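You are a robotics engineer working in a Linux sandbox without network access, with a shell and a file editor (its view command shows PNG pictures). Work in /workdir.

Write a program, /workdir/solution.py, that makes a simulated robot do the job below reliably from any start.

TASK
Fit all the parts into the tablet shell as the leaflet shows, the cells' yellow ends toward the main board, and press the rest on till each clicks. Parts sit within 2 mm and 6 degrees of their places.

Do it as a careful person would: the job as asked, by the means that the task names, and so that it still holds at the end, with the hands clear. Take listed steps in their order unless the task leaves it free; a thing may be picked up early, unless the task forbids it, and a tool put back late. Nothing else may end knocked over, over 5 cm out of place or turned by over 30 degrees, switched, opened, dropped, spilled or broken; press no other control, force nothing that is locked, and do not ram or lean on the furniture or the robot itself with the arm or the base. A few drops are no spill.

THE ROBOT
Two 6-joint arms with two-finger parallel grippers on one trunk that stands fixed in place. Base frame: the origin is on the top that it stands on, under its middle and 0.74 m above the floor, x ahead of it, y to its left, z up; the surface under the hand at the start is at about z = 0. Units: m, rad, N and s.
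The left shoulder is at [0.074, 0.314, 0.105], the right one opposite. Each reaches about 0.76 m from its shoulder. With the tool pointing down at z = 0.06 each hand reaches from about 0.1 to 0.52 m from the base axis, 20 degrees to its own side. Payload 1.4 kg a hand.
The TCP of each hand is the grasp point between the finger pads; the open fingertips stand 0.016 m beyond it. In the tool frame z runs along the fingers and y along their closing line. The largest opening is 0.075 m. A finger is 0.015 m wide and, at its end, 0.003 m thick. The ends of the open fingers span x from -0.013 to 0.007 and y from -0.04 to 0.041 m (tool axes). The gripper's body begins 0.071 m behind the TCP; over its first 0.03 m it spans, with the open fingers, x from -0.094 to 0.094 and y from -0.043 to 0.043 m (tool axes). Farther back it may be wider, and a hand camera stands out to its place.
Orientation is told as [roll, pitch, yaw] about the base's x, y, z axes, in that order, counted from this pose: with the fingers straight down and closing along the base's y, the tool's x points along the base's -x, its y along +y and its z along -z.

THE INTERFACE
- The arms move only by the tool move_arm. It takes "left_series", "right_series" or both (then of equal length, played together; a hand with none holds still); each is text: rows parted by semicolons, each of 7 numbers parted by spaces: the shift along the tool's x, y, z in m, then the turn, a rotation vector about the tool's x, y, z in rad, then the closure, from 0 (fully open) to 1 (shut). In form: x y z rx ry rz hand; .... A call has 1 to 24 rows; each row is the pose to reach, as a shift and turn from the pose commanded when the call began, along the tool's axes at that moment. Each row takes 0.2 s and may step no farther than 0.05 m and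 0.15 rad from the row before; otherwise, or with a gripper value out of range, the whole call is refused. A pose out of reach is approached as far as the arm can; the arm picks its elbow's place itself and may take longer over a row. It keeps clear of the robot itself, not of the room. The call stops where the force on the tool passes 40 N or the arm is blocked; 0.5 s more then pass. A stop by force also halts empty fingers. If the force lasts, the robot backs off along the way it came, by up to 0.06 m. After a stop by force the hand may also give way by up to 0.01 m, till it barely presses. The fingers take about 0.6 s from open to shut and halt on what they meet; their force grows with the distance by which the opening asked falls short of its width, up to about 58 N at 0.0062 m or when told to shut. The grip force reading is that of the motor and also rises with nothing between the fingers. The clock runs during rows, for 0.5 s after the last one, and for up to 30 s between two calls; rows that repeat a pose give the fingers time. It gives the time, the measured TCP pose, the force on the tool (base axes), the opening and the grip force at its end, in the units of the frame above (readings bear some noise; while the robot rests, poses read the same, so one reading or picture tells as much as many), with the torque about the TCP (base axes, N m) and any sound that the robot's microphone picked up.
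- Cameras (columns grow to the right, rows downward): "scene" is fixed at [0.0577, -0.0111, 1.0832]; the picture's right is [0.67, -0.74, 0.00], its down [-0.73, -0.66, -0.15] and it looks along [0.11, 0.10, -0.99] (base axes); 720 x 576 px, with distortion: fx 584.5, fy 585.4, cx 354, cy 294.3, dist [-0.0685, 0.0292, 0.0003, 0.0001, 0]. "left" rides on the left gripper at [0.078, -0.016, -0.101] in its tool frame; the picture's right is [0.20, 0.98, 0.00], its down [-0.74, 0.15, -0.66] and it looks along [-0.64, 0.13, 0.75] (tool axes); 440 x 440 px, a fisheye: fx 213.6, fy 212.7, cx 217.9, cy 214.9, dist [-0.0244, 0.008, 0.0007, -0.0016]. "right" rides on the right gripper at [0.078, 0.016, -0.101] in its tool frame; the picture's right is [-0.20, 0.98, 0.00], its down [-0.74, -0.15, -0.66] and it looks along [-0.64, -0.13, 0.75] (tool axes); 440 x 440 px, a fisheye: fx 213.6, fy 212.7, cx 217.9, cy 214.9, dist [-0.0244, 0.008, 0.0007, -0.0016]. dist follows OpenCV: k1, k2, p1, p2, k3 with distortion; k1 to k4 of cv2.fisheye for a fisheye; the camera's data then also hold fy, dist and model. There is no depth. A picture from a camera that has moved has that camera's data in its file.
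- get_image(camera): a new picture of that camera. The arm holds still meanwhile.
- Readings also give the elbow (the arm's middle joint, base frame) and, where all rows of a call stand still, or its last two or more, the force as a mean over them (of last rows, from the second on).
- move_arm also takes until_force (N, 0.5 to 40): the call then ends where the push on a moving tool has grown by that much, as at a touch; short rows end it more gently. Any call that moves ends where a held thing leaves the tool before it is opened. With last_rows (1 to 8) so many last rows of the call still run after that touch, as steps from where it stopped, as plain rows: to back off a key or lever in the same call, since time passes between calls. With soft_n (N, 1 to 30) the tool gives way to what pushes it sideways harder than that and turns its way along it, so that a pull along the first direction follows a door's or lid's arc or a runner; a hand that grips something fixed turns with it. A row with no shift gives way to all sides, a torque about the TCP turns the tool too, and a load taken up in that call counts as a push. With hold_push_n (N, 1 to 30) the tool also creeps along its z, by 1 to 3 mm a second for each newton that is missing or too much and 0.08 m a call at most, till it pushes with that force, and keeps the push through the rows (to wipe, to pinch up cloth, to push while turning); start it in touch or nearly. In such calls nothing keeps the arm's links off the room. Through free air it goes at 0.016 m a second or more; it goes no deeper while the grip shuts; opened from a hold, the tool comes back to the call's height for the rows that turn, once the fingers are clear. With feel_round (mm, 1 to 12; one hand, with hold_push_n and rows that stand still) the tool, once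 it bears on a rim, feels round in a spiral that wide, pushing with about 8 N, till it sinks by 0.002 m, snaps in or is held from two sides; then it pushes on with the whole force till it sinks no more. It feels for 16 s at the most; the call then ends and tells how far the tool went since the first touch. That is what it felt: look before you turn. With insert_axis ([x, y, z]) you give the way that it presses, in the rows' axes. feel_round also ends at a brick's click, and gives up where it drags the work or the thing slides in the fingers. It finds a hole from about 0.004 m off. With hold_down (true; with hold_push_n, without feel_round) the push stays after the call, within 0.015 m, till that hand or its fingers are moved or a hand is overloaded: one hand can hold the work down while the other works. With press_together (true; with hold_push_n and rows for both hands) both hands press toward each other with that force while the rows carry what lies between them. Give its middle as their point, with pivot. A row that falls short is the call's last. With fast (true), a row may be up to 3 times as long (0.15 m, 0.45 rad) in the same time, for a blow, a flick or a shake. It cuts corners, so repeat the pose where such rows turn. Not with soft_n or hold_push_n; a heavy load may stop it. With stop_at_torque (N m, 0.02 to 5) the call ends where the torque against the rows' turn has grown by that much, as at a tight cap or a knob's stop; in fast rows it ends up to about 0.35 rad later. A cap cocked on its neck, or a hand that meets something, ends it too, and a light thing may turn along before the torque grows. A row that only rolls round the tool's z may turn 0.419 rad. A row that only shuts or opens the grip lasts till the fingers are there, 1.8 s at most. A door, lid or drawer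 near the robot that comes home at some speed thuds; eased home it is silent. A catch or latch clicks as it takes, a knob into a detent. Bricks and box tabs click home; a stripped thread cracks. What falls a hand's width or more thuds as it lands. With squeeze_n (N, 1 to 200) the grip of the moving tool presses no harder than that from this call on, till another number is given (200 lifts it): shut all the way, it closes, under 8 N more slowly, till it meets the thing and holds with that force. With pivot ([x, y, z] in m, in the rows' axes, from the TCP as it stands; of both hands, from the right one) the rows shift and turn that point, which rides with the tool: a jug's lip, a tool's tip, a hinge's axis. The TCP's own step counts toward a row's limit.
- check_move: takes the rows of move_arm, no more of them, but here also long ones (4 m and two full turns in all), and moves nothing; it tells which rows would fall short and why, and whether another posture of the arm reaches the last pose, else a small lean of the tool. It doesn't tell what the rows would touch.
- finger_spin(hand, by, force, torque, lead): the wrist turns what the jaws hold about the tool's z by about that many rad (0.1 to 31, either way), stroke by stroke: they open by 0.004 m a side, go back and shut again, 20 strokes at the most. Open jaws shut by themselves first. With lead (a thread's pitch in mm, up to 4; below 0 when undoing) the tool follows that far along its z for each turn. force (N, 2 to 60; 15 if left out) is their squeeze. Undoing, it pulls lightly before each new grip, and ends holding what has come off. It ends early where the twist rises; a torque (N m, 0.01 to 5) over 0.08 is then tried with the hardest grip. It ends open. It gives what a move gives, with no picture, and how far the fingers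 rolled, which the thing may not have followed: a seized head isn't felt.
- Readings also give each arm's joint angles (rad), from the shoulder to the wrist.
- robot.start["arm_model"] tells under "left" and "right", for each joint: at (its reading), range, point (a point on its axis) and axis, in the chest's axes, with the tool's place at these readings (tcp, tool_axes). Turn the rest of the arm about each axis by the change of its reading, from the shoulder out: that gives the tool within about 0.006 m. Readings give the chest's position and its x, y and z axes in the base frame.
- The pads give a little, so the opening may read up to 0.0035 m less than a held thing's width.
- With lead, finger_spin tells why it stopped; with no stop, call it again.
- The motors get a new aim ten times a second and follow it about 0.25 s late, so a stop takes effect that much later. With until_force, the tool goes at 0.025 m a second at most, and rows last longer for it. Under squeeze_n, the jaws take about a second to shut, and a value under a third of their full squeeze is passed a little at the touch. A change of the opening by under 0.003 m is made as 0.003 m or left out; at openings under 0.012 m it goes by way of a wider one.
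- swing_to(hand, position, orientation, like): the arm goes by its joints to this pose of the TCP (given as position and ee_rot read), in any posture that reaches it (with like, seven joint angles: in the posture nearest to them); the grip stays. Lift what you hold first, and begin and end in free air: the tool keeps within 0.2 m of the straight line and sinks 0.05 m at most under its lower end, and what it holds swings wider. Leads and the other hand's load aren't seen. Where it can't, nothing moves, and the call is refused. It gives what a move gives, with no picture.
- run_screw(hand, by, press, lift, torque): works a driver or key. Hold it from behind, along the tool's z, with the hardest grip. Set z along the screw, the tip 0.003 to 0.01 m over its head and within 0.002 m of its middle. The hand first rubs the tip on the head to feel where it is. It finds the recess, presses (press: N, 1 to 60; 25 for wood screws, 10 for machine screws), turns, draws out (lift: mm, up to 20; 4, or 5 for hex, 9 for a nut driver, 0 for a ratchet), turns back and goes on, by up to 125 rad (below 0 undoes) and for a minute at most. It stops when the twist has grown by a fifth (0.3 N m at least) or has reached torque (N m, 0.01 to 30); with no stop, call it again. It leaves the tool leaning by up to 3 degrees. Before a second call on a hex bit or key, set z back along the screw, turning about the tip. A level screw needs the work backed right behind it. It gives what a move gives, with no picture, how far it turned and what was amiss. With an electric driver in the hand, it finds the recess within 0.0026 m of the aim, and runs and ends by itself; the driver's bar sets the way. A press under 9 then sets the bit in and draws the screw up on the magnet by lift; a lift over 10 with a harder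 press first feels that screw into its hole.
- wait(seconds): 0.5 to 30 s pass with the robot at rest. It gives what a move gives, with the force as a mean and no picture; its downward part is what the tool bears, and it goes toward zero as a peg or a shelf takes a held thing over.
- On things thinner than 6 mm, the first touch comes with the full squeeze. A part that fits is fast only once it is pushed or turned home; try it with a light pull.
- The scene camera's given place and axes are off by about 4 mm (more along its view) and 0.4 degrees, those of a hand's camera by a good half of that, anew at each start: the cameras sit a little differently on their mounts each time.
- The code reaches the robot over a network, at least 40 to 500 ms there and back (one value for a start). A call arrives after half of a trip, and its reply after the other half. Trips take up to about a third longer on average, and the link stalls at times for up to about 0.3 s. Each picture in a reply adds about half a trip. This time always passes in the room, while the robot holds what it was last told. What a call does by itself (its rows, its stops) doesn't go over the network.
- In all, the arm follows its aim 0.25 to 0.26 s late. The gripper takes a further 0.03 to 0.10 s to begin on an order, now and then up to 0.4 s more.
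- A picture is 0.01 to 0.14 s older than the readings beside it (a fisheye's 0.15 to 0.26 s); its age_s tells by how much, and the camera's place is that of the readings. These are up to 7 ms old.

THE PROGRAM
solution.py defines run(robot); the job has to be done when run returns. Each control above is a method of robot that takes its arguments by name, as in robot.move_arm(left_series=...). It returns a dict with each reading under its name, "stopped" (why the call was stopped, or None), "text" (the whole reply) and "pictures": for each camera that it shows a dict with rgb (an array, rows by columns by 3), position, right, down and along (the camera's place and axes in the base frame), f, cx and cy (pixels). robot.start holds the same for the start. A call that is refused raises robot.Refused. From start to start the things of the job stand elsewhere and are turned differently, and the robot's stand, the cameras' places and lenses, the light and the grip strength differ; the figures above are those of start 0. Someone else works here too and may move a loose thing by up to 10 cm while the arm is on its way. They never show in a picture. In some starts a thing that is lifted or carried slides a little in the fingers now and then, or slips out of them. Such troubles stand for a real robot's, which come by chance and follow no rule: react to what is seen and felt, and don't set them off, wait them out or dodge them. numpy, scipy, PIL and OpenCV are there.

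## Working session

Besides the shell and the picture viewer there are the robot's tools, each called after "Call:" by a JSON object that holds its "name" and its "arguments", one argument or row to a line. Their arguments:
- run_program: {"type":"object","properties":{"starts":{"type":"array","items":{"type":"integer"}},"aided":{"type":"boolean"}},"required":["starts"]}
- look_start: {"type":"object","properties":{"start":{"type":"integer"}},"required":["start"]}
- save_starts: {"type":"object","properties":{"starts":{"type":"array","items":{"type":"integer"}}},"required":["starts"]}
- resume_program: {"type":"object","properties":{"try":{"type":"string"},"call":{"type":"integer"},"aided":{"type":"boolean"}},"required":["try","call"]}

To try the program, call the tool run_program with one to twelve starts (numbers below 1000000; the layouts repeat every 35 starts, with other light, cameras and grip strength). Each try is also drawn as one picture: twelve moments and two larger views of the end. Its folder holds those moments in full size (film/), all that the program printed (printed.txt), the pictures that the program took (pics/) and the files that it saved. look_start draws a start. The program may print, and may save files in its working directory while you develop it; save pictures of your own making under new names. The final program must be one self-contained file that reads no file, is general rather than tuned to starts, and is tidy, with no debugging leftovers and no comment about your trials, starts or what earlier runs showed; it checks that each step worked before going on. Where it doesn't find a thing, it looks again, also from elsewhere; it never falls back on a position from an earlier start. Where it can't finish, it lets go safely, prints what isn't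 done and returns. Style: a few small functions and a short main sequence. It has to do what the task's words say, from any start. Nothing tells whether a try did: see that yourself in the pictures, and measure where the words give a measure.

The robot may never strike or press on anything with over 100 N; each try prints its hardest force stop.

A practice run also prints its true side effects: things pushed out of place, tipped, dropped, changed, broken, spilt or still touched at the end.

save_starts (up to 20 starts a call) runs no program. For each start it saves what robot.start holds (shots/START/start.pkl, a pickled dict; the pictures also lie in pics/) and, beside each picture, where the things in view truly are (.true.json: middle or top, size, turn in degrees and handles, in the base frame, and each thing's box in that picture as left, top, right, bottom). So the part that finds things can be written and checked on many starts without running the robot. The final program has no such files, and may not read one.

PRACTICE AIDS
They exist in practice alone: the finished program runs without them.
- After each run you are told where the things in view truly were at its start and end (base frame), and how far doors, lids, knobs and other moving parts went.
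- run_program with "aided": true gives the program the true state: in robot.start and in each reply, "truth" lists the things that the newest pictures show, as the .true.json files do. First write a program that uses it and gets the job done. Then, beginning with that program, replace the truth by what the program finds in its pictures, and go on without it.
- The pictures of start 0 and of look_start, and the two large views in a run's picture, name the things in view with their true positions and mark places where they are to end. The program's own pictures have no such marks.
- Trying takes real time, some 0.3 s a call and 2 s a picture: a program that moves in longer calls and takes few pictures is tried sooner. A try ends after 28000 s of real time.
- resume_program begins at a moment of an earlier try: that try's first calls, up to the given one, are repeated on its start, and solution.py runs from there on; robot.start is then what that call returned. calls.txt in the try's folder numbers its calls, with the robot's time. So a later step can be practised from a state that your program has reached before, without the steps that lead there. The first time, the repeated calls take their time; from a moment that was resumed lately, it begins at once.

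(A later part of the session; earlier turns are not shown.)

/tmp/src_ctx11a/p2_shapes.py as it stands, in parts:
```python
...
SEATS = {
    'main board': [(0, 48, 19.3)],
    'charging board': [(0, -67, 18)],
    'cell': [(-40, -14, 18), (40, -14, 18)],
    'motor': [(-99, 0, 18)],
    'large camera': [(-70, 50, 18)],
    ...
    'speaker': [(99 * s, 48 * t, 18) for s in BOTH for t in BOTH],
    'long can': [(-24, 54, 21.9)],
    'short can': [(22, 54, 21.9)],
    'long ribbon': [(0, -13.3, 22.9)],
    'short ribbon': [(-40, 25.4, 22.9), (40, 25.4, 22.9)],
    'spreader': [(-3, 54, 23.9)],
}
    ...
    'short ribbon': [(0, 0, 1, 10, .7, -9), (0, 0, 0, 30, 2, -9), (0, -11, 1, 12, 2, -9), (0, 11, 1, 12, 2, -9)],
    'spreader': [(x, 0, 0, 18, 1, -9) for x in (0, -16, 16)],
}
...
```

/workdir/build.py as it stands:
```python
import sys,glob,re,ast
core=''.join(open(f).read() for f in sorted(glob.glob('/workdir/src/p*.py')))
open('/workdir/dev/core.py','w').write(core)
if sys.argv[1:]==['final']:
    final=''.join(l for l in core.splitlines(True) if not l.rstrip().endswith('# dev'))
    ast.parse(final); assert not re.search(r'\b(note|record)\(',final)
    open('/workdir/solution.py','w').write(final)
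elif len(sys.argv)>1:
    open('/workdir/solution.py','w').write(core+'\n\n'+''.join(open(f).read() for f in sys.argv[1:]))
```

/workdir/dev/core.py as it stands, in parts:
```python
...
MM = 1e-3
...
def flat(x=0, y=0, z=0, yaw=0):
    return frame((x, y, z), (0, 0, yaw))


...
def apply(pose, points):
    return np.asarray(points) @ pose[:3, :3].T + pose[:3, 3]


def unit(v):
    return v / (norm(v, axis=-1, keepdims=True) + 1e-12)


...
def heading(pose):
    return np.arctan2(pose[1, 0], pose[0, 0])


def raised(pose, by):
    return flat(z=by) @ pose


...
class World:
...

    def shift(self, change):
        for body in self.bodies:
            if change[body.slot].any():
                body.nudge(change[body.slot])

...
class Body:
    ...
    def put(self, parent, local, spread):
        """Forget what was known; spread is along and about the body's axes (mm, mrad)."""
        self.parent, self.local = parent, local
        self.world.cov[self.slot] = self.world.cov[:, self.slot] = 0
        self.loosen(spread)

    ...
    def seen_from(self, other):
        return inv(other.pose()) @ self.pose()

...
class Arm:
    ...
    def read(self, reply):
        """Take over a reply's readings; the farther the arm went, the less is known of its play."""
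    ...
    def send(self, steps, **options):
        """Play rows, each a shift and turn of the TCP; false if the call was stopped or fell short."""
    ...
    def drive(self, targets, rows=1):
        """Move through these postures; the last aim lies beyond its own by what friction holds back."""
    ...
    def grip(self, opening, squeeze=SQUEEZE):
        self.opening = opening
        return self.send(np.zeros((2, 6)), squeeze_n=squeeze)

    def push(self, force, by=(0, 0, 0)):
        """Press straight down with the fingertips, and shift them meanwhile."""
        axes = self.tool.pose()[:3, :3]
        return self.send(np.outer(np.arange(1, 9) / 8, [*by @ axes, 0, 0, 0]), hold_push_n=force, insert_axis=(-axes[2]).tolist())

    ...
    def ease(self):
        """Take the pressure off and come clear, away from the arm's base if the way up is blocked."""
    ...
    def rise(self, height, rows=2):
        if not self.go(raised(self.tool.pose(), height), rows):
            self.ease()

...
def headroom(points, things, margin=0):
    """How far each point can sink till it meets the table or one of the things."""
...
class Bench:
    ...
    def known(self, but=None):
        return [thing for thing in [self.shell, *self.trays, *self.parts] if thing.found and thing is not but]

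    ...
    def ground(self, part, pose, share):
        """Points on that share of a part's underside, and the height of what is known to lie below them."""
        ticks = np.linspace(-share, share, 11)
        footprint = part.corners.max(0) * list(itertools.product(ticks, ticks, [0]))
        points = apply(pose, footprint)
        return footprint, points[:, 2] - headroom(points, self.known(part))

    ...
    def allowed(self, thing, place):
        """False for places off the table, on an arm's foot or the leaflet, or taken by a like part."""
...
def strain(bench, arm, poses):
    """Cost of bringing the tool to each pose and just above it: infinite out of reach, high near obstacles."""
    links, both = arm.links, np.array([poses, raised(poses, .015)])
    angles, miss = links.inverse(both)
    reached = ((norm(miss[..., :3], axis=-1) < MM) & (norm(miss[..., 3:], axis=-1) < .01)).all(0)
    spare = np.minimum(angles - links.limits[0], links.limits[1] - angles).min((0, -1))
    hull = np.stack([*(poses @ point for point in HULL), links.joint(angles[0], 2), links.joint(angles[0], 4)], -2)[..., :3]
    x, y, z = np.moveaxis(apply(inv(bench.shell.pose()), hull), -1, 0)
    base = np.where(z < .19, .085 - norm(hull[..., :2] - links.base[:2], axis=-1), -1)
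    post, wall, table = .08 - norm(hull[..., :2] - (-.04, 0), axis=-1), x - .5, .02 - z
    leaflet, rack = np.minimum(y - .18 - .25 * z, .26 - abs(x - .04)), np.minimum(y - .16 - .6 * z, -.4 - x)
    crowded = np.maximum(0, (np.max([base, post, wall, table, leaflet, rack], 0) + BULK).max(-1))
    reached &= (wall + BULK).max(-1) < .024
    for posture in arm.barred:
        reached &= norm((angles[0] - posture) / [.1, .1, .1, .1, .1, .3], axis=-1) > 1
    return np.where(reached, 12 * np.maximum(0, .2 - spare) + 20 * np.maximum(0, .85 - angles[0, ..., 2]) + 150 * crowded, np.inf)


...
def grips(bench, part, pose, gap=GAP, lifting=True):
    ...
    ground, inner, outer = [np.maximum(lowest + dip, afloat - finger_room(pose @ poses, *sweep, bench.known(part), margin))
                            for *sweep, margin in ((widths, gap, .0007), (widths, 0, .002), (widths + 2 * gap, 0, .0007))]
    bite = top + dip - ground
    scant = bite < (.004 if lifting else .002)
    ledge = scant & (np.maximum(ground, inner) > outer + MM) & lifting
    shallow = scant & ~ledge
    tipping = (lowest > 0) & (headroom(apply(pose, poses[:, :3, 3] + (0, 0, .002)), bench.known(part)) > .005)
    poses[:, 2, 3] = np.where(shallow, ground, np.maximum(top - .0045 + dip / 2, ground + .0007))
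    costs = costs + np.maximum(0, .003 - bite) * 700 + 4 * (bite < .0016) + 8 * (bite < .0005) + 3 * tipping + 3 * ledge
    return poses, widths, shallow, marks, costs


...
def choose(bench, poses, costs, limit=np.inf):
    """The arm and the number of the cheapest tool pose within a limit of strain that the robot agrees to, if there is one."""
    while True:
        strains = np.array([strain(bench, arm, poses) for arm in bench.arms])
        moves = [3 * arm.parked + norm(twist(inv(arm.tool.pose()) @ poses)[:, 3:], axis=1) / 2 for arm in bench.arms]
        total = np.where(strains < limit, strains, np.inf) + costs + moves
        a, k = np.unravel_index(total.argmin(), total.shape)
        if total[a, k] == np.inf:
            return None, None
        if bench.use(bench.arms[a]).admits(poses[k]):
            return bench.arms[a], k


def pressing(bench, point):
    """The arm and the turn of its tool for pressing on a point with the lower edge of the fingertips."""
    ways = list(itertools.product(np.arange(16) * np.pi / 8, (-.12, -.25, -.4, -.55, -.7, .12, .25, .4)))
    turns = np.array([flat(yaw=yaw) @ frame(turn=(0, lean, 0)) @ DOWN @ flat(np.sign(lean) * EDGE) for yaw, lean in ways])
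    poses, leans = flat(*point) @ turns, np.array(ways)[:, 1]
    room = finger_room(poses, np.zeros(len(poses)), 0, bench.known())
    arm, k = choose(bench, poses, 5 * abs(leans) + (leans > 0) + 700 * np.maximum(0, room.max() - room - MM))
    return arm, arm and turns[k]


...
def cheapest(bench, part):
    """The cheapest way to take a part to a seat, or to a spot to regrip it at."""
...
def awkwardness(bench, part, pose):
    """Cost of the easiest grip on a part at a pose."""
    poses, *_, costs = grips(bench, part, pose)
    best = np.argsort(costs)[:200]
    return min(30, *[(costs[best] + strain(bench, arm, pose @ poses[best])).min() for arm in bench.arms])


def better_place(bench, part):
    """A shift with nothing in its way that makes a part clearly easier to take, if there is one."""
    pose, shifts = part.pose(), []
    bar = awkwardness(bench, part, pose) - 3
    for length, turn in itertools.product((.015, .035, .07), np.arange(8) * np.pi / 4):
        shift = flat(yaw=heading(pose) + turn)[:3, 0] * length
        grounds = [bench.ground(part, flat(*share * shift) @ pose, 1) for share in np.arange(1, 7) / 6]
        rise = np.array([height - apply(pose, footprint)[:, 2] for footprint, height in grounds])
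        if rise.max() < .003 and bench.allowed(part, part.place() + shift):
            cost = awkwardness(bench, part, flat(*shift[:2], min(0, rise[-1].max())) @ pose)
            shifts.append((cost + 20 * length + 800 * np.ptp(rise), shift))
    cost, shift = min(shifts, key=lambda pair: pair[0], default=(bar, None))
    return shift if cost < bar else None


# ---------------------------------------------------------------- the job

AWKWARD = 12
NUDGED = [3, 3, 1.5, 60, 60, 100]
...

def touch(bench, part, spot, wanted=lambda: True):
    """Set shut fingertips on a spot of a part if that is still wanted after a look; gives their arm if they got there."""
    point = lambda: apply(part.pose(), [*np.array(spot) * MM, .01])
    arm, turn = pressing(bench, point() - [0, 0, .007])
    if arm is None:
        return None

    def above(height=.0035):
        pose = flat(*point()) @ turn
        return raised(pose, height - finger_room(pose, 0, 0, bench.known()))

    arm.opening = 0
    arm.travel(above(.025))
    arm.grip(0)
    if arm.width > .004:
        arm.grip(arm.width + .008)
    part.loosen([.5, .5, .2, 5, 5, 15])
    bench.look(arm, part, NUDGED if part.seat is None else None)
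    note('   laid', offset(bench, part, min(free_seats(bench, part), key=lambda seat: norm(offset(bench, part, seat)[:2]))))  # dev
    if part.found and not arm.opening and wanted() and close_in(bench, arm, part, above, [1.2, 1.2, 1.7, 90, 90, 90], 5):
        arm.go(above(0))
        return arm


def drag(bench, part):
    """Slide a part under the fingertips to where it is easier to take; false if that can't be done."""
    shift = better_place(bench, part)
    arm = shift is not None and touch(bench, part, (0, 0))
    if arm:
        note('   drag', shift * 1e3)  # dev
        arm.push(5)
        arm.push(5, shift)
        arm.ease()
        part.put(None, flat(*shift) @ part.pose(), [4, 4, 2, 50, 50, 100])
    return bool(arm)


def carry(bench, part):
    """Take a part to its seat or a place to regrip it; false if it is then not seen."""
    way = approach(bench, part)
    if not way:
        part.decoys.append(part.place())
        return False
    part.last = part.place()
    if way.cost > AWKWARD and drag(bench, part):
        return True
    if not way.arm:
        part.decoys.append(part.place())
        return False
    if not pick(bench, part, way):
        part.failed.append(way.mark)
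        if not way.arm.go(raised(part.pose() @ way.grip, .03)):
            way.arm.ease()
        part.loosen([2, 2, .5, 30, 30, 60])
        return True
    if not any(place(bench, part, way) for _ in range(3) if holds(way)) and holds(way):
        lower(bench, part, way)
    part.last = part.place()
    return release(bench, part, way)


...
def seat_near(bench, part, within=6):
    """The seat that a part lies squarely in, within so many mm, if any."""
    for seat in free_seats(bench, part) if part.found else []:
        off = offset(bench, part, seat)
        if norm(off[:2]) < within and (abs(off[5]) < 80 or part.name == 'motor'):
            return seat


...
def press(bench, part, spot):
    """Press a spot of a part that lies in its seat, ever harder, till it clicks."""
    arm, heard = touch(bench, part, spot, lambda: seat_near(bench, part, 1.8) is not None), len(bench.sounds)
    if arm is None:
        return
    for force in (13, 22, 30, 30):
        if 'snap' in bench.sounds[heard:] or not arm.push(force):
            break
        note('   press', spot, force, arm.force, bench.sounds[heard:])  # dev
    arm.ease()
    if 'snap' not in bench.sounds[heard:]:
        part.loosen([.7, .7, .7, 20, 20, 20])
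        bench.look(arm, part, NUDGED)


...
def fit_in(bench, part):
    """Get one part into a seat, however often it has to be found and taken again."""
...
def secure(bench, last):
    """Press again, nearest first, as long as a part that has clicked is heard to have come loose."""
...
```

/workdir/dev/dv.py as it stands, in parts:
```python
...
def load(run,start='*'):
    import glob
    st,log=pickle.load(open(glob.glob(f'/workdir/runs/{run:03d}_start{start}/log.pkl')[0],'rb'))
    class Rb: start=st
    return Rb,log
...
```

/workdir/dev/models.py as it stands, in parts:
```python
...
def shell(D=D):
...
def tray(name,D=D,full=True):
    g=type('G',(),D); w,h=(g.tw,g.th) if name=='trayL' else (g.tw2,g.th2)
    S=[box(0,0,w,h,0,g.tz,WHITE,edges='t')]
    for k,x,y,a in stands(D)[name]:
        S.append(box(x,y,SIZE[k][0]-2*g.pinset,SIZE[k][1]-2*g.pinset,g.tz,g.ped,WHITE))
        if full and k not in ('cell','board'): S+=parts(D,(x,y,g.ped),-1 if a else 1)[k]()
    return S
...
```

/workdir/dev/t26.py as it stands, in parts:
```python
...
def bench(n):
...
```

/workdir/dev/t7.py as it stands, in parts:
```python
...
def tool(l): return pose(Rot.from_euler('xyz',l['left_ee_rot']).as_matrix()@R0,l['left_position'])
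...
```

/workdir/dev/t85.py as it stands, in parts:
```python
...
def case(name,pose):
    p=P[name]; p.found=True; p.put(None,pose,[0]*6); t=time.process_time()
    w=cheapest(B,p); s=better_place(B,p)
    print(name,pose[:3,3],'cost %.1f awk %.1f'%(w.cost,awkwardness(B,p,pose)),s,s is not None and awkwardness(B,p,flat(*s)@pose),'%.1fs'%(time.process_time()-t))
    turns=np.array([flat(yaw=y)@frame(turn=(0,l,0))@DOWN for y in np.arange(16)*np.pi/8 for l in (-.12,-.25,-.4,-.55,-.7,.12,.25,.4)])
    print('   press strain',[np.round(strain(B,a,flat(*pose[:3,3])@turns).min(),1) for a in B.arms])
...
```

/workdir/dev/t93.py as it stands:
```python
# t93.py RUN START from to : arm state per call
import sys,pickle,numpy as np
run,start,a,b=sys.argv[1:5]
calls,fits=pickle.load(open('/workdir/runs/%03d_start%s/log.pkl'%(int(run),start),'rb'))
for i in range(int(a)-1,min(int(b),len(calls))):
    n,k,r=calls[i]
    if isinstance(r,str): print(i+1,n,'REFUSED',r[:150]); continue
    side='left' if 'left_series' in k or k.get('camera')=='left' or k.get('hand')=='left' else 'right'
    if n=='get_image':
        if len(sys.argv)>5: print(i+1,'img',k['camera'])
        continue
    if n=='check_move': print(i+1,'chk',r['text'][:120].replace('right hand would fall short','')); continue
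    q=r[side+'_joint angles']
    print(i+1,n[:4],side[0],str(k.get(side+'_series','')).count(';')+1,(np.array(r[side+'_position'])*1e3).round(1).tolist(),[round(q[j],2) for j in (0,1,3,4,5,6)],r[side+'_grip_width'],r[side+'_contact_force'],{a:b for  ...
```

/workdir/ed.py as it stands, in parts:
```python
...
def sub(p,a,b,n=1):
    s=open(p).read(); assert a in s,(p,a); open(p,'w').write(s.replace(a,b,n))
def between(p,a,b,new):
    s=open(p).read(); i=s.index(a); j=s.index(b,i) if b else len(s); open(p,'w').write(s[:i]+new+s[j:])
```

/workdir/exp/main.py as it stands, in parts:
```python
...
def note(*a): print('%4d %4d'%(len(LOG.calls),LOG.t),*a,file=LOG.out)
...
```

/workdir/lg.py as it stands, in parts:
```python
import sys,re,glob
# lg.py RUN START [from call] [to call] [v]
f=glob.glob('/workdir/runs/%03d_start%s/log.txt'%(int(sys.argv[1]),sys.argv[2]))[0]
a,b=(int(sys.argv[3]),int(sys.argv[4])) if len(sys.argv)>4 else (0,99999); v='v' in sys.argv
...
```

```bash
cd /workdir && python3 lg.py 034 308 483 530 | grep -v miss | cut -c1-200; python3 dev/t93.py 034 308 499 512 | cut -c1-190; python3 dev/t93.py 034 311 235 240 | cut -c1-190; python3 dev/t93.py 034 308 455 461 | cut -c1-190; grep -n "force on the tool passed" runs/03[45]*/log.txt | cut -c1-150; grep -h "hardest press" runs/034_start308/*.txt | head -3
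```

```text
510 squeezed 13.0 -1.1 [-4.5 0.4 -3.4 -6.2 -15.5 3.1]
514 centred [-0.0 0.0 1.2 -29.0 31.2 -11.2]
518 laid [-0.0 0.0 1.1 -34.4 24.7 -6.0]
526 press (0, 0) 13 [-0.1 -0.5 8.3] []
527 press (0, 0) 22 [-2. 1.5 17.7] []
528 ! move_arm ['stopped in row 7 (left hand): the force on the tool passed its limit at 63 N (the readings are from after the stop); the commanded pose is now the measured one']
500 move l 2 [366.8, -84.3, 45.0] [0.9, 0.92, 0.8, 1.24, 1.42, -0.69] 0.02 [2.7, -2.4, 0.5]  
502 move l 2 [364.8, -82.2, 43.1] [0.9, 0.9, 0.84, 1.22, 1.42, -0.69] 0.02 [3.3, -3.7, 0.9]  
504 move l 2 [367.4, -83.3, 46.3] [0.9, 0.91, 0.81, 1.24, 1.43, -0.69] 0.02 [-0.2, 1.1, 0.6]  
506 move l 2 [366.1, -82.4, 39.5] [0.9, 0.91, 0.83, 1.22, 1.42, -0.69] 0.02 [1.0, -1.0, 4.3]  
508 move l 2 [365.7, -83.0, 43.2] [0.9, 0.91, 0.81, 1.24, 1.42, -0.69] 0.02 [-0.5, 1.2, 0.2]  
510 move l 2 [366.8, -86.1, 47.4] [0.9, 0.91, 0.8, 1.24, 1.42, -0.69] 0.013 [2.8, -3.6, 1.8] {'squeeze_n': 6} 
511 move l 2 [366.8, -85.1, 46.7] [0.9, 0.91, 0.8, 1.24, 1.42, -0.69] 0.02 [-0.1, 0.6, -0.4] {'squeeze_n': 18} 
512 move l 3 [368.2, -84.0, 96.8] [0.9, 1.03, 0.38, 1.54, 1.42, -0.7] 0.02 [-0.4, 1.2, -0.2]  
235 move l 2 [315.8, 40.8, 40.5] [0.83, 0.45, 1.6, 1.02, 1.49, -0.7] 0.0 [-1.1, 0.6, 1.0]  
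236 move l 8 [316.1, 40.3, 38.8] [0.83, 0.44, 1.61, 1.0, 1.49, -0.7] 0.0 [-0.2, -1.5, 11.4] {'hold_push_n': 13} 
237 move l 8 [316.1, 40.4, 37.5] [0.83, 0.43, 1.64, 0.97, 1.49, -0.7] 0.0 [-2.9, 0.2, 20.0] {'hold_push_n': 22} 
238 move l 8 [313.7, 42.5, 39.5] [0.84, 0.42, 1.64, 0.99, 1.49, -0.69] 0.0 [-1.0, -0.1, 0.9] {'hold_push_n': 30} stopped in row 2 (left hand): the force on the tool passed its limit a
239 move l 3 [315.7, 41.2, 77.3] [0.83, 0.41, 1.51, 1.13, 1.49, -0.7] 0.0 [-0.5, -0.2, -1.5]  
240 swin l 1 [315.3, 40.9, 77.0] [0.83, 0.41, 1.51, 1.13, 1.49, -0.69] 0.0 [0.6, 0.9, 0.0]  
456 move l 2 [367.8, -85.8, 48.1] [0.9, 0.87, 0.86, 1.19, 1.4, -0.7] 0.0 [3.3, -3.6, 0.4]  
457 move l 8 [366.3, -86.7, 45.4] [0.9, 0.84, 0.95, 1.12, 1.4, -0.7] 0.0 [0.1, 0.2, 9.8] {'hold_push_n': 13} 
458 move l 8 [365.5, -86.8, 43.9] [0.9, 0.8, 1.02, 1.05, 1.4, -0.69] 0.0 [-1.9, 2.3, 17.3] {'hold_push_n': 22} 
459 move l 8 [365.1, -87.2, 42.3] [0.9, 0.77, 1.07, 1.01, 1.4, -0.69] 0.0 [-4.3, 5.7, 25.0] {'hold_push_n': 30} 
460 move l 8 [364.7, -86.9, 41.2] [0.9, 0.77, 1.09, 0.99, 1.4, -0.68] 0.0 [-5.5, 6.5, 27.8] {'hold_push_n': 30} 
461 move l 3 [364.8, -87.3, 43.9] [0.9, 0.79, 1.03, 1.04, 1.4, -0.69] 0.0 [-3.6, 5.4, 12.8]  
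runs/034_start308/log.txt:767: 528  562    ! move_arm ['stopped in row 7 (left hand): the force on the tool passed its limit at 63 N (the readings are
runs/034_start311/log.txt:406: 238  312    ! move_arm ['stopped in row 2 (left hand): the force on the tool passed its limit at 40 N (the readings are
runs/035_start294/log.txt:141: 103  125    ! move_arm ['stopped in row 3 (right hand): the force on the tool passed its limit at 40 N (the readings ar
runs/035_start294/log.txt:298: 313  371    ! move_arm ['stopped in row 2 (right hand): the force on the tool passed its limit at 47 N (the readings ar
runs/035_start305/log.txt:156: 115  174    ! move_arm ['stopped in row 2 (right hand): the force on the tool passed its limit at 40 N (the readings ar
runs/035_start305/log.txt:323: 321  474    ! move_arm ['stopped in row 2 (right hand): the force on the tool passed its limit at 47 N (the readings ar
runs/035_start305/log.txt:336: 338  498    ! move_arm ['stopped in row 2 (right hand): the force on the tool passed its limit at 40 N (the readings ar
runs/035_start312/log.txt:371: 323  382    ! move_arm ['stopped in row 2 (right hand): the force on the tool passed its limit at 40 N (the readings ar
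```

```bash
cd /workdir && cat dev/t98.py | head -30; python3 dev/t98.py 030 032 033 034 2>&1 | tail -20
```

```text
import sys,glob,pickle,numpy as np
rows=[]
for run in (30,32):
  for d in sorted(glob.glob('/workdir/runs/%03d_start*'%run)):
    calls,_=pickle.load(open(d+'/log.pkl','rb')); prev=None
    for l in open(d+'/log.txt'):
        w=l.split()
        if len(w)>2 and w[0].isdigit():
            if w[2]=='miss':
                c=int(w[0]); v=np.array([float(x) for x in l[l.index('[')+1:l.index(']')].split()])
                n,k,r=calls[c-2]
                if n=='move_arm' and prev==c-2:
                    side='left' if 'left_series' in k else 'right'; rows.append((r[side+'_joint angles'][3],np.linalg.norm(v[:3]),np.linalg.norm(v[:2])))
                prev=c
rows=np.array(rows)
for a,b in zip((0,.4,.55,.7,.8,.9,1,1.2,1.5,2),(.4,.55,.7,.8,.9,1,1.2,1.5,2,3)):
    s=rows[(rows[:,0]>=a)&(rows[:,0]<b)]
    if len(s): print(a,b,len(s),np.percentile(s[:,1],[50,90]).round(1),np.percentile(s[:,2],[50,90]).round(1))
0 0.4 32 [ 5.3 10. ] [3.2 5.9]
0.4 0.55 46 [4.6 6.3] [2.5 5.1]
0.55 0.7 62 [4.6 6.3] [2.1 3.7]
0.7 0.8 38 [2.2 4.6] [1.4 2.5]
0.8 0.9 27 [2. 3.] [1.  2.3]
0.9 1 38 [1.7 3.5] [0.9 2.5]
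1 1.2 39 [1.6 2.7] [0.9 1.7]
1.2 1.5 88 [1.4 2.9] [0.9 2.2]
1.5 2 469 [1.2 2.2] [0.8 1.5]
2 3 362 [0.9 1.8] [0.7 1.5]
```

```bash
cd /workdir && python3 - <<'E'
from ed import *
sub(P,"20 * np.maximum(0, .85 - angles[0, ..., 2])","35 * np.maximum(0, 1 - angles[0, ..., 2]) ** 2")
sub(P,"moves = [3 * arm.parked","moves = [1.5 * arm.parked")
sub(P,"8 * (bite < .0005)","8 * (bite < .0012)")
sub(P,'''def pressing(bench, point):
    """The arm and the turn of its tool for pressing on a point with the lower edge of the fingertips."""''',
'''def pressing(bench, point, ahead):
    """The arm and the turn of its tool for pressing on a point with the lower edge of the fingertips, which must not trail if they move ahead."""''')
sub(P,"""    arm, k = choose(bench, poses, 5 * abs(leans) + (leans > 0) + 700 * np.maximum(0, room.max() - room - MM))
""","""    costs = 5 * abs(leans) + (leans > 0) + 700 * np.maximum(0, room.max() - room - MM) + 20 * (turns[:, :3, 3] @ ahead > 1e-6)
    arm, k = choose(bench, poses, costs)
""")
between(P,"def better_place(bench, part):",None,'''def better_place(bench, part):
    """A free spot behind a part, in its axes, and a push from there that makes it clearly easier to take; None if there is none."""
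    pose, pushes = part.pose(), []
    bar = awkwardness(bench, part, pose) - 3
    for way in np.r_[np.eye(3)[:2], -np.eye(3)[:2]]:
        spot, rises = -way * (part.corners.max(0) + .005), []
        if abs(headroom(apply(pose, [spot]), bench.known(part), .004)[0]) > .0025:
            continue
        for length in np.arange(1, 20) * .007:
            shift = flat(yaw=heading(pose))[:3, :3] @ way * length
            footprint, height = bench.ground(part, flat(*shift) @ pose, 1)
            rises.append(height - apply(pose, footprint)[:, 2])
            if rises[-1].max() > .0025 or np.median(rises[-1]) < -.003 or not bench.allowed(part, part.place() + shift):
                break
            pushes.append((awkwardness(bench, part, flat(*shift) @ pose) + 20 * length, spot, shift))
    cost, *push = min(pushes, key=lambda push: push[0], default=[bar])
    return push if cost < bar else None
''')
sub(P,"        spot, rises = -way * (part.corners.max(0) + .005), []\n","        spot = -way * (part.corners.max(0) + .005)\n")
sub(P,"""            rises.append(height - apply(pose, footprint)[:, 2])
            if rises[-1].max() > .0025 or np.median(rises[-1]) < -.003 or""","""            rise = height - apply(pose, footprint)[:, 2]
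            if rise.max() > .0025 or np.percentile(rise, 40) < -.003 or""")
sub(J,"def touch(bench, part, spot, wanted=lambda: True):","def touch(bench, part, spot, ahead=(0, 0, 0), wanted=lambda: True):")
sub(J,"apply(part.pose(), [*np.array(spot) * MM, .01])","apply(part.pose(), [*spot[:2], .01])")
sub(J,"pressing(bench, point() - [0, 0, .007])","pressing(bench, point() - [0, 0, .007], ahead)")
sub(J,"    arm, heard = touch(bench, part, spot, lambda: seat_near(bench, part, 1.8) is not None), len(bench.sounds)\n",
"    arm, heard = touch(bench, part, np.array(spot) * MM, wanted=lambda: seat_near(bench, part, 1.8) is not None), len(bench.sounds)\n")
between(J,"def drag(bench, part):","def carry(",'''def shove(bench, part):
    """Push a part to where it is easier to take, as over the edge of a tray; false if that can't be done."""
    push = better_place(bench, part)
    arm = push and touch(bench, part, *push)
    if arm:
        shift, start = push[1], arm.tool.pose()
        note('   drag', push[0] * 1e3, shift * 1e3)  # dev
        arm.push(4)
        arm.push(4, shift + .003 * unit(shift), 24)
        moved = (arm.tool.pose() - start)[:2, 3] - .003 * unit(shift)[:2]
        arm.ease()
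        part.put(None, flat(*moved) @ part.pose(), [4, 4, 2, 50, 50, 100])
    return bool(arm)


''')
sub(J,"and drag(bench, part)","and shove(bench, part)")
between(A,"    def push(self","    def shift(",'''    def push(self, force, by=(0, 0, 0), rows=8):
        """Press straight down with the fingertips, and shift them meanwhile."""
        axes, shares = self.tool.pose()[:3, :3], np.minimum(1, np.arange(1, rows + 1) / (rows - 3))
        return self.send(np.outer(shares, [*by @ axes, 0, 0, 0]), hold_push_n=force, insert_axis=(-axes[2]).tolist())

''')
sub(S,"[(x, 0, 0, 18, 1, -9) for x in (0, -16, 16)]","[(x, 0, 0, 18, 1, -9) for x in (0, -16, 16, -31, 31)]")
E
cat > exp/slips.py <<'E'
THIN='long can','short can','long ribbon','short ribbon','spreader'
DICE=np.random.default_rng()
true_place=place
def place(bench,part,way):
    if part.name in THIN and not getattr(bench,'dropped',{}).get(id(part)):
        bench.dropped={**getattr(bench,'dropped',{}),id(part):1}
        arm=way.arm; a=arm.tool.pose(); b=raised(bench.shell.pose()@way.target@inv(part.local),.03)
        s=DICE.choice([0,DICE.uniform(0,.9)]); note('INJECT %.2f'%s)
        if s:
            route=[arm.links.angles]+arm.route(b); x=s*(len(route)-1); k=int(x)
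            arm.drive(route[1:k+1]+[route[k]+(route[k+1]-route[k])*(x-k)])
        arm.grip(way.width+.008); arm.grip(0)
        return False
    return true_place(bench,part,way)
def assemble(bench):
    for name in SEATS:
        if name in THIN+('main board','charging board','cell'):
            for part in sorted((part for part in bench.parts if part.name == name), key=lambda part: -part.place()[2]):
                try: fit_in(bench, part); secure(bench, part)
                except Unfinished as e: note('GAVEUP',e)
E
python3 build.py exp/main.py exp/slips.py; cd dev; cat > t103.py <<'E'
from t26 import *
B=bench(32); tray=B.trays[1]
for name,x,y,yaw in [('spreader',-25,58,0),('spreader',-25,54,0),('spreader',-25,20,3),('spreader',-30,-75,0),('long ribbon',0,-95,0),('short ribbon',40,50,30),('long can',40,50,0)]:
    part=[p for p in B.parts if p.name==name][0]; old=part.parent,part.local
    part.put(None,tray.pose()@flat(x*MM,y*MM,.0052,np.radians(yaw)),[0]*6); t=time.process_time()
    w=cheapest(B,part); r=better_place(B,part)
    print(name,x,y,'cost %.1f'%w.cost,w.mark,r and (r[0]*1e3,r[1]*1e3),'%.1fs'%(time.process_time()-t),end=' ')
    if r: part.put(None,flat(*r[1])@part.pose(),[0]*6); w=cheapest(B,part); print('-> %.1f'%w.cost,w.mark,w.shallow,(part.seen_from(tray)[:2,3]*1e3).round(),end='')
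    print(); part.put(*old,[0]*6)
E
python3 t103.py; sed -n 27,34p ../src/p2_shapes.py
```

```text
spreader -25 58 cost 22.0 (0, 0, np.False_) (array([45.,  0.,  0.]), array([ 1.83, 34.95,  0.  ])) 2.5s -> 3.7 (3, 0, np.False_) False [-60.  58.]
spreader -25 54 cost 21.7 (0, 0, np.False_) (array([45.,  0.,  0.]), array([ 1.83, 34.95,  0.  ])) 2.4s -> 3.7 (3, 0, np.False_) False [-60.  54.]
spreader -25 20 cost 20.6 (0, 0, np.False_) (array([45.,  0.,  0.]), array([-0., 42.,  0.])) 2.3s -> 3.7 (3, 0, np.False_) False [-67.  18.]
spreader -30 -75 cost 16.2 (2, 0, np.False_) None 0.4s 
long ribbon 0 -95 cost 4.0 (4, 0, np.False_) None 0.4s 
short ribbon 40 50 cost 6.2 (1, 0, np.False_) None 1.3s 
long can 40 50 cost 6.8 (0, 0, np.False_) None 1.8s 
STANDS = {
    'left tray': [('cell', -42, 75, 0), ('cell', 42, 75, 0), *[('speaker', x, -15, 0) for x in (-66, -22, 22, 66)],
                  ('motor', -50, -85, 0), ('large camera', 0, -85, 0), ('small camera', 50, -85, 0)],
    'right tray': [('main board', -22, 92, 0), ('spreader', -25, 38, 0), ('long can', 5, -12, 0),
                   ('short can', -55, -12, 0), ('charging board', -48, -80.5, 180), ('short ribbon', 18, -80.5, 0),
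                   ('short ribbon', 62, -80.5, 0), ('long ribbon', 66, 55, 0)],
}
STREWN = 'main board', 'cell'
```

Call:
{"name": "run_program", "arguments": {
  "starts": [312,294,305,307],
  "aided": true
}}

```text
start 312: the program ran to its end; ended at 1484 s after 1235 calls; force stops 0; side effects: none; picture: runs/036_start312/film.png
truly, at the start (base frame, m): battery cell middle [0.473, -0.105, 0.002], turned 154.0 degrees; battery cell middle [0.126, -0.026, 0.005], turned 161.0 degrees; short ribbon middle [0.269, -0.676, 0.013], turned -93.0 degrees; short ribbon middle [0.267, -0.72, 0.013], turned -93.0 degrees; speaker box middle [0.246, -0.056, 0.015], turned -100.0 degrees; speaker box middle [0.238, -0.099, 0.015], turned -100.0 degrees; speaker box middle [0.231, -0.143, 0.015], turned -100.0 degrees; speaker box middle [0.224, -0.186, 0.015], turned -100.0 degrees; large camera middle [0.166, -0.109, 0.015], turned -100.0 degrees; small camera middle [0.157, -0.158, 0.015], turned -100.0 degrees; vibration motor middle [0.174, -0.06, 0.014], turned -100.0 degrees; charging board middle [0.273, -0.61, 0.014], turned 87.0 degrees; long ribbon middle [0.402, -0.731, 0.013], turned -93.0 degrees; long shield can middle [0.338, -0.667, 0.013], turned -93.0 degrees; short shield can middle [0.341, -0.607, 0.013], turned -93.0 degrees; copper heat spreader middle [0.389, -0.639, 0.013], turned -93.0 degrees
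truly, at the end (base frame, m): battery cell middle [0.301, -0.45, 0.02], turned -90.0 degrees; battery cell middle [0.301, -0.37, 0.02], turned -90.0 degrees; main board middle [0.363, -0.41, 0.021], turned -90.0 degrees; short ribbon middle [0.34, -0.37, 0.024], turned 89.0 degrees; short ribbon middle [0.306, -0.617, 0.006], turned 173.0 degrees; speaker box middle [0.246, -0.056, 0.015], turned -100.0 degrees; speaker box middle [0.238, -0.099, 0.015], turned -100.0 degrees; speaker box middle [0.231, -0.143, 0.015], turned -100.0 degrees; speaker box middle [0.224, -0.186, 0.015], turned -100.0 degrees; large camera middle [0.166, -0.109, 0.015], turned -100.0 degrees; small camera middle [0.157, -0.158, 0.015], turned -100.0 degrees; vibration motor middle [0.174, -0.06, 0.014], turned -100.0 degrees; charging board middle [0.248, -0.41, 0.02], turned -89.0 degrees; long ribbon middle [0.302, -0.41, 0.024], turned -90.0 degrees; long shield can middle [0.369, -0.386, 0.023], turned -90.0 degrees; short shield can middle [0.369, -0.432, 0.023], turned -89.0 degrees

start 294: the program ran to its end; ended at 519 s after 490 calls; force stops 0; side effects: none; picture: runs/036_start294/film.png
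truly, at the start (base frame, m): battery cell middle [0.264, 0.034, 0.002], turned -11.0 degrees; battery cell middle [0.144, -0.072, 0.005], turned -12.0 degrees; main board middle [0.095, -0.445, 0.002], turned 56.0 degrees; short ribbon middle [0.106, -0.655, 0.013], turned -94.0 degrees; short ribbon middle [0.102, -0.699, 0.013], turned -94.0 degrees; speaker box middle [0.278, -0.046, 0.015], turned -91.0 degrees; speaker box middle [0.277, -0.09, 0.015], turned -91.0 degrees; speaker box middle [0.277, -0.134, 0.015], turned -91.0 degrees; speaker box middle [0.277, -0.178, 0.015], turned -91.0 degrees; large camera middle [0.207, -0.111, 0.015], turned -91.0 degrees; small camera middle [0.207, -0.161, 0.015], turned -91.0 degrees; vibration motor middle [0.208, -0.061, 0.014], turned -91.0 degrees; charging board middle [0.11, -0.59, 0.014], turned 86.0 degrees; long ribbon middle [0.237, -0.713, 0.013], turned -94.0 degrees; long shield can middle [0.174, -0.647, 0.013], turned -94.0 degrees; short shield can middle [0.178, -0.587, 0.013], turned -94.0 degrees
truly, at the end (base frame, m): battery cell middle [0.251, -0.4, 0.02], turned -90.0 degrees; battery cell middle [0.251, -0.32, 0.02], turned -90.0 degrees; main board middle [0.313, -0.36, 0.021], turned -90.0 degrees; short ribbon middle [0.29, -0.4, 0.024], turned -91.0 degrees; short ribbon middle [0.29, -0.32, 0.024], turned -89.0 degrees; speaker box middle [0.278, -0.046, 0.015], turned -91.0 degrees; speaker box middle [0.277, -0.09, 0.015], turned -91.0 degrees; speaker box middle [0.294, -0.13, 0.014], turned -141.0 degrees; speaker box middle [0.287, -0.189, 0.013], turned -85.0 degrees; large camera middle [0.207, -0.111, 0.015], turned -91.0 degrees; small camera middle [0.207, -0.161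, 0.015], turned -91.0 degrees; vibration motor middle [0.208, -0.061, 0.014], turned -91.0 degrees; charging board middle [0.198, -0.36, 0.02], turned -89.0 degrees; long ribbon middle [0.252, -0.36, 0.024], turned -90.0 degrees; copper heat spreader middle [0.319, -0.357, 0.024], turned -90.0 degrees; leaflet middle [0.52, -0.446, 0.133], turned -81.0 degrees

start 305: the program ran to its end; ended at 2721 s after 2025 calls; force stops 0; side effects: none; picture: runs/036_start305/film.png
truly, at the start (base frame, m): battery cell middle [0.48, 0.089, 0.002], turned 47.0 degrees; battery cell middle [0.442, -0.144, 0.002], turned -61.0 degrees; main board middle [0.364, -0.618, 0.002], turned 158.0 degrees; short ribbon middle [0.236, -0.47, 0.013], turned -93.0 degrees; short ribbon middle [0.234, -0.514, 0.013], turned -93.0 degrees; speaker box middle [0.218, 0.14, 0.015], turned -66.0 degrees; speaker box middle [0.236, 0.1, 0.015], turned -66.0 degrees; speaker box middle [0.254, 0.06, 0.015], turned -66.0 degrees; speaker box middle [0.271, 0.019, 0.015], turned -66.0 degrees; large camera middle [0.181, 0.051, 0.015], turned -66.0 degrees; small camera middle [0.201, 0.005, 0.015], turned -66.0 degrees; vibration motor middle [0.16, 0.097, 0.014], turned -66.0 degrees; charging board middle [0.24, -0.404, 0.014], turned 87.0 degrees; long ribbon middle [0.369, -0.525, 0.013], turned -93.0 degrees; long shield can middle [0.305, -0.461, 0.013], turned -93.0 degrees; short shield can middle [0.308, -0.401, 0.013], turned -93.0 degrees
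truly, at the end (base frame, m): battery cell middle [0.301, -0.17, 0.02], turned -90.0 degrees; battery cell middle [0.301, -0.25, 0.02], turned -90.0 degrees; main board middle [0.363, -0.21, 0.021], turned -90.0 degrees; short ribbon middle [0.34, -0.17, 0.024], turned -90.0 degrees; short ribbon middle [0.34, -0.25, 0.024], turned -89.0 degrees; speaker box middle [0.218, 0.14, 0.015], turned -66.0 degrees; speaker box middle [0.236, 0.1, 0.015], turned -66.0 degrees; speaker box middle [0.254, 0.06, 0.015], turned -66.0 degrees; speaker box middle [0.271, 0.019, 0.015], turned -66.0 degrees; large camera middle [0.181, 0.051, 0.015], turned -66.0 degrees; small camera middle [0.201, 0.005, 0.015], turned -66.0 degrees; vibration motor middle [0.16, 0.097, 0.014], turned -66.0 degrees; charging board middle [0.248, -0.21, 0.02], turned -90.0 degrees; long ribbon middle [0.299, -0.21, 0.024], turned 90.0 degrees; copper heat spreader middle [0.369, -0.207, 0.024], turned -90.0 degrees

start 307: the program ran to its end; ended at 1643 s after 1115 calls; force stops 0; side effects: none; picture: runs/036_start307/film.png
truly, at the start (base frame, m): battery cell middle [0.373, 0.31, 0.009], turned -121.0 degrees; battery cell middle [0.429, 0.167, 0.014], turned 167.0 degrees; main board middle [0.269, -0.504, 0.002], turned -76.0 degrees; short ribbon middle [0.232, -0.317, 0.013], turned -94.0 degrees; short ribbon middle [0.228, -0.361, 0.013], turned -94.0 degrees; speaker box middle [0.302, 0.275, 0.015], turned -85.0 degrees; speaker box middle [0.306, 0.231, 0.015], turned -85.0 degrees; speaker box middle [0.31, 0.187, 0.015], turned -85.0 degrees; speaker box middle [0.314, 0.143, 0.015], turned -85.0 degrees; large camera middle [0.238, 0.202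, 0.015], turned -85.0 degrees; small camera middle [0.243, 0.153, 0.015], turned -85.0 degrees; vibration motor middle [0.234, 0.252, 0.014], turned -85.0 degrees; charging board middle [0.236, -0.252, 0.014], turned 86.0 degrees; long ribbon middle [0.363, -0.375, 0.013], turned -94.0 degrees; long shield can middle [0.3, -0.309, 0.013], turned -94.0 degrees; short shield can middle [0.305, -0.249, 0.013], turned -94.0 degrees
truly, at the end (base frame, m): battery cell middle [0.301, -0.1, 0.02], turned -90.0 degrees; battery cell middle [0.301, -0.02, 0.02], turned -90.0 degrees; main board middle [0.363, -0.06, 0.021], turned -90.0 degrees; short ribbon middle [0.34, -0.1, 0.024], turned -90.0 degrees; short ribbon middle [0.34, -0.02, 0.024], turned -94.0 degrees; speaker box middle [0.302, 0.275, 0.015], turned -85.0 degrees; speaker box middle [0.306, 0.231, 0.015], turned -85.0 degrees; speaker box middle [0.31, 0.187, 0.015], turned -85.0 degrees; speaker box middle [0.314, 0.143, 0.015], turned -85.0 degrees; large camera middle [0.238, 0.202, 0.015], turned -85.0 degrees; small camera middle [0.243, 0.153, 0.015], turned -85.0 degrees; vibration motor middle [0.234, 0.252, 0.014], turned -85.0 degrees; charging board middle [0.248, -0.06, 0.02], turned -90.0 degrees; long ribbon middle [0.302, -0.06, 0.024], turned -90.0 degrees; long shield can middle [0.369, -0.036, 0.023], turned -90.0 degrees; short shield can middle [0.322, -0.237, 0.006], turned -39.0 degrees
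```

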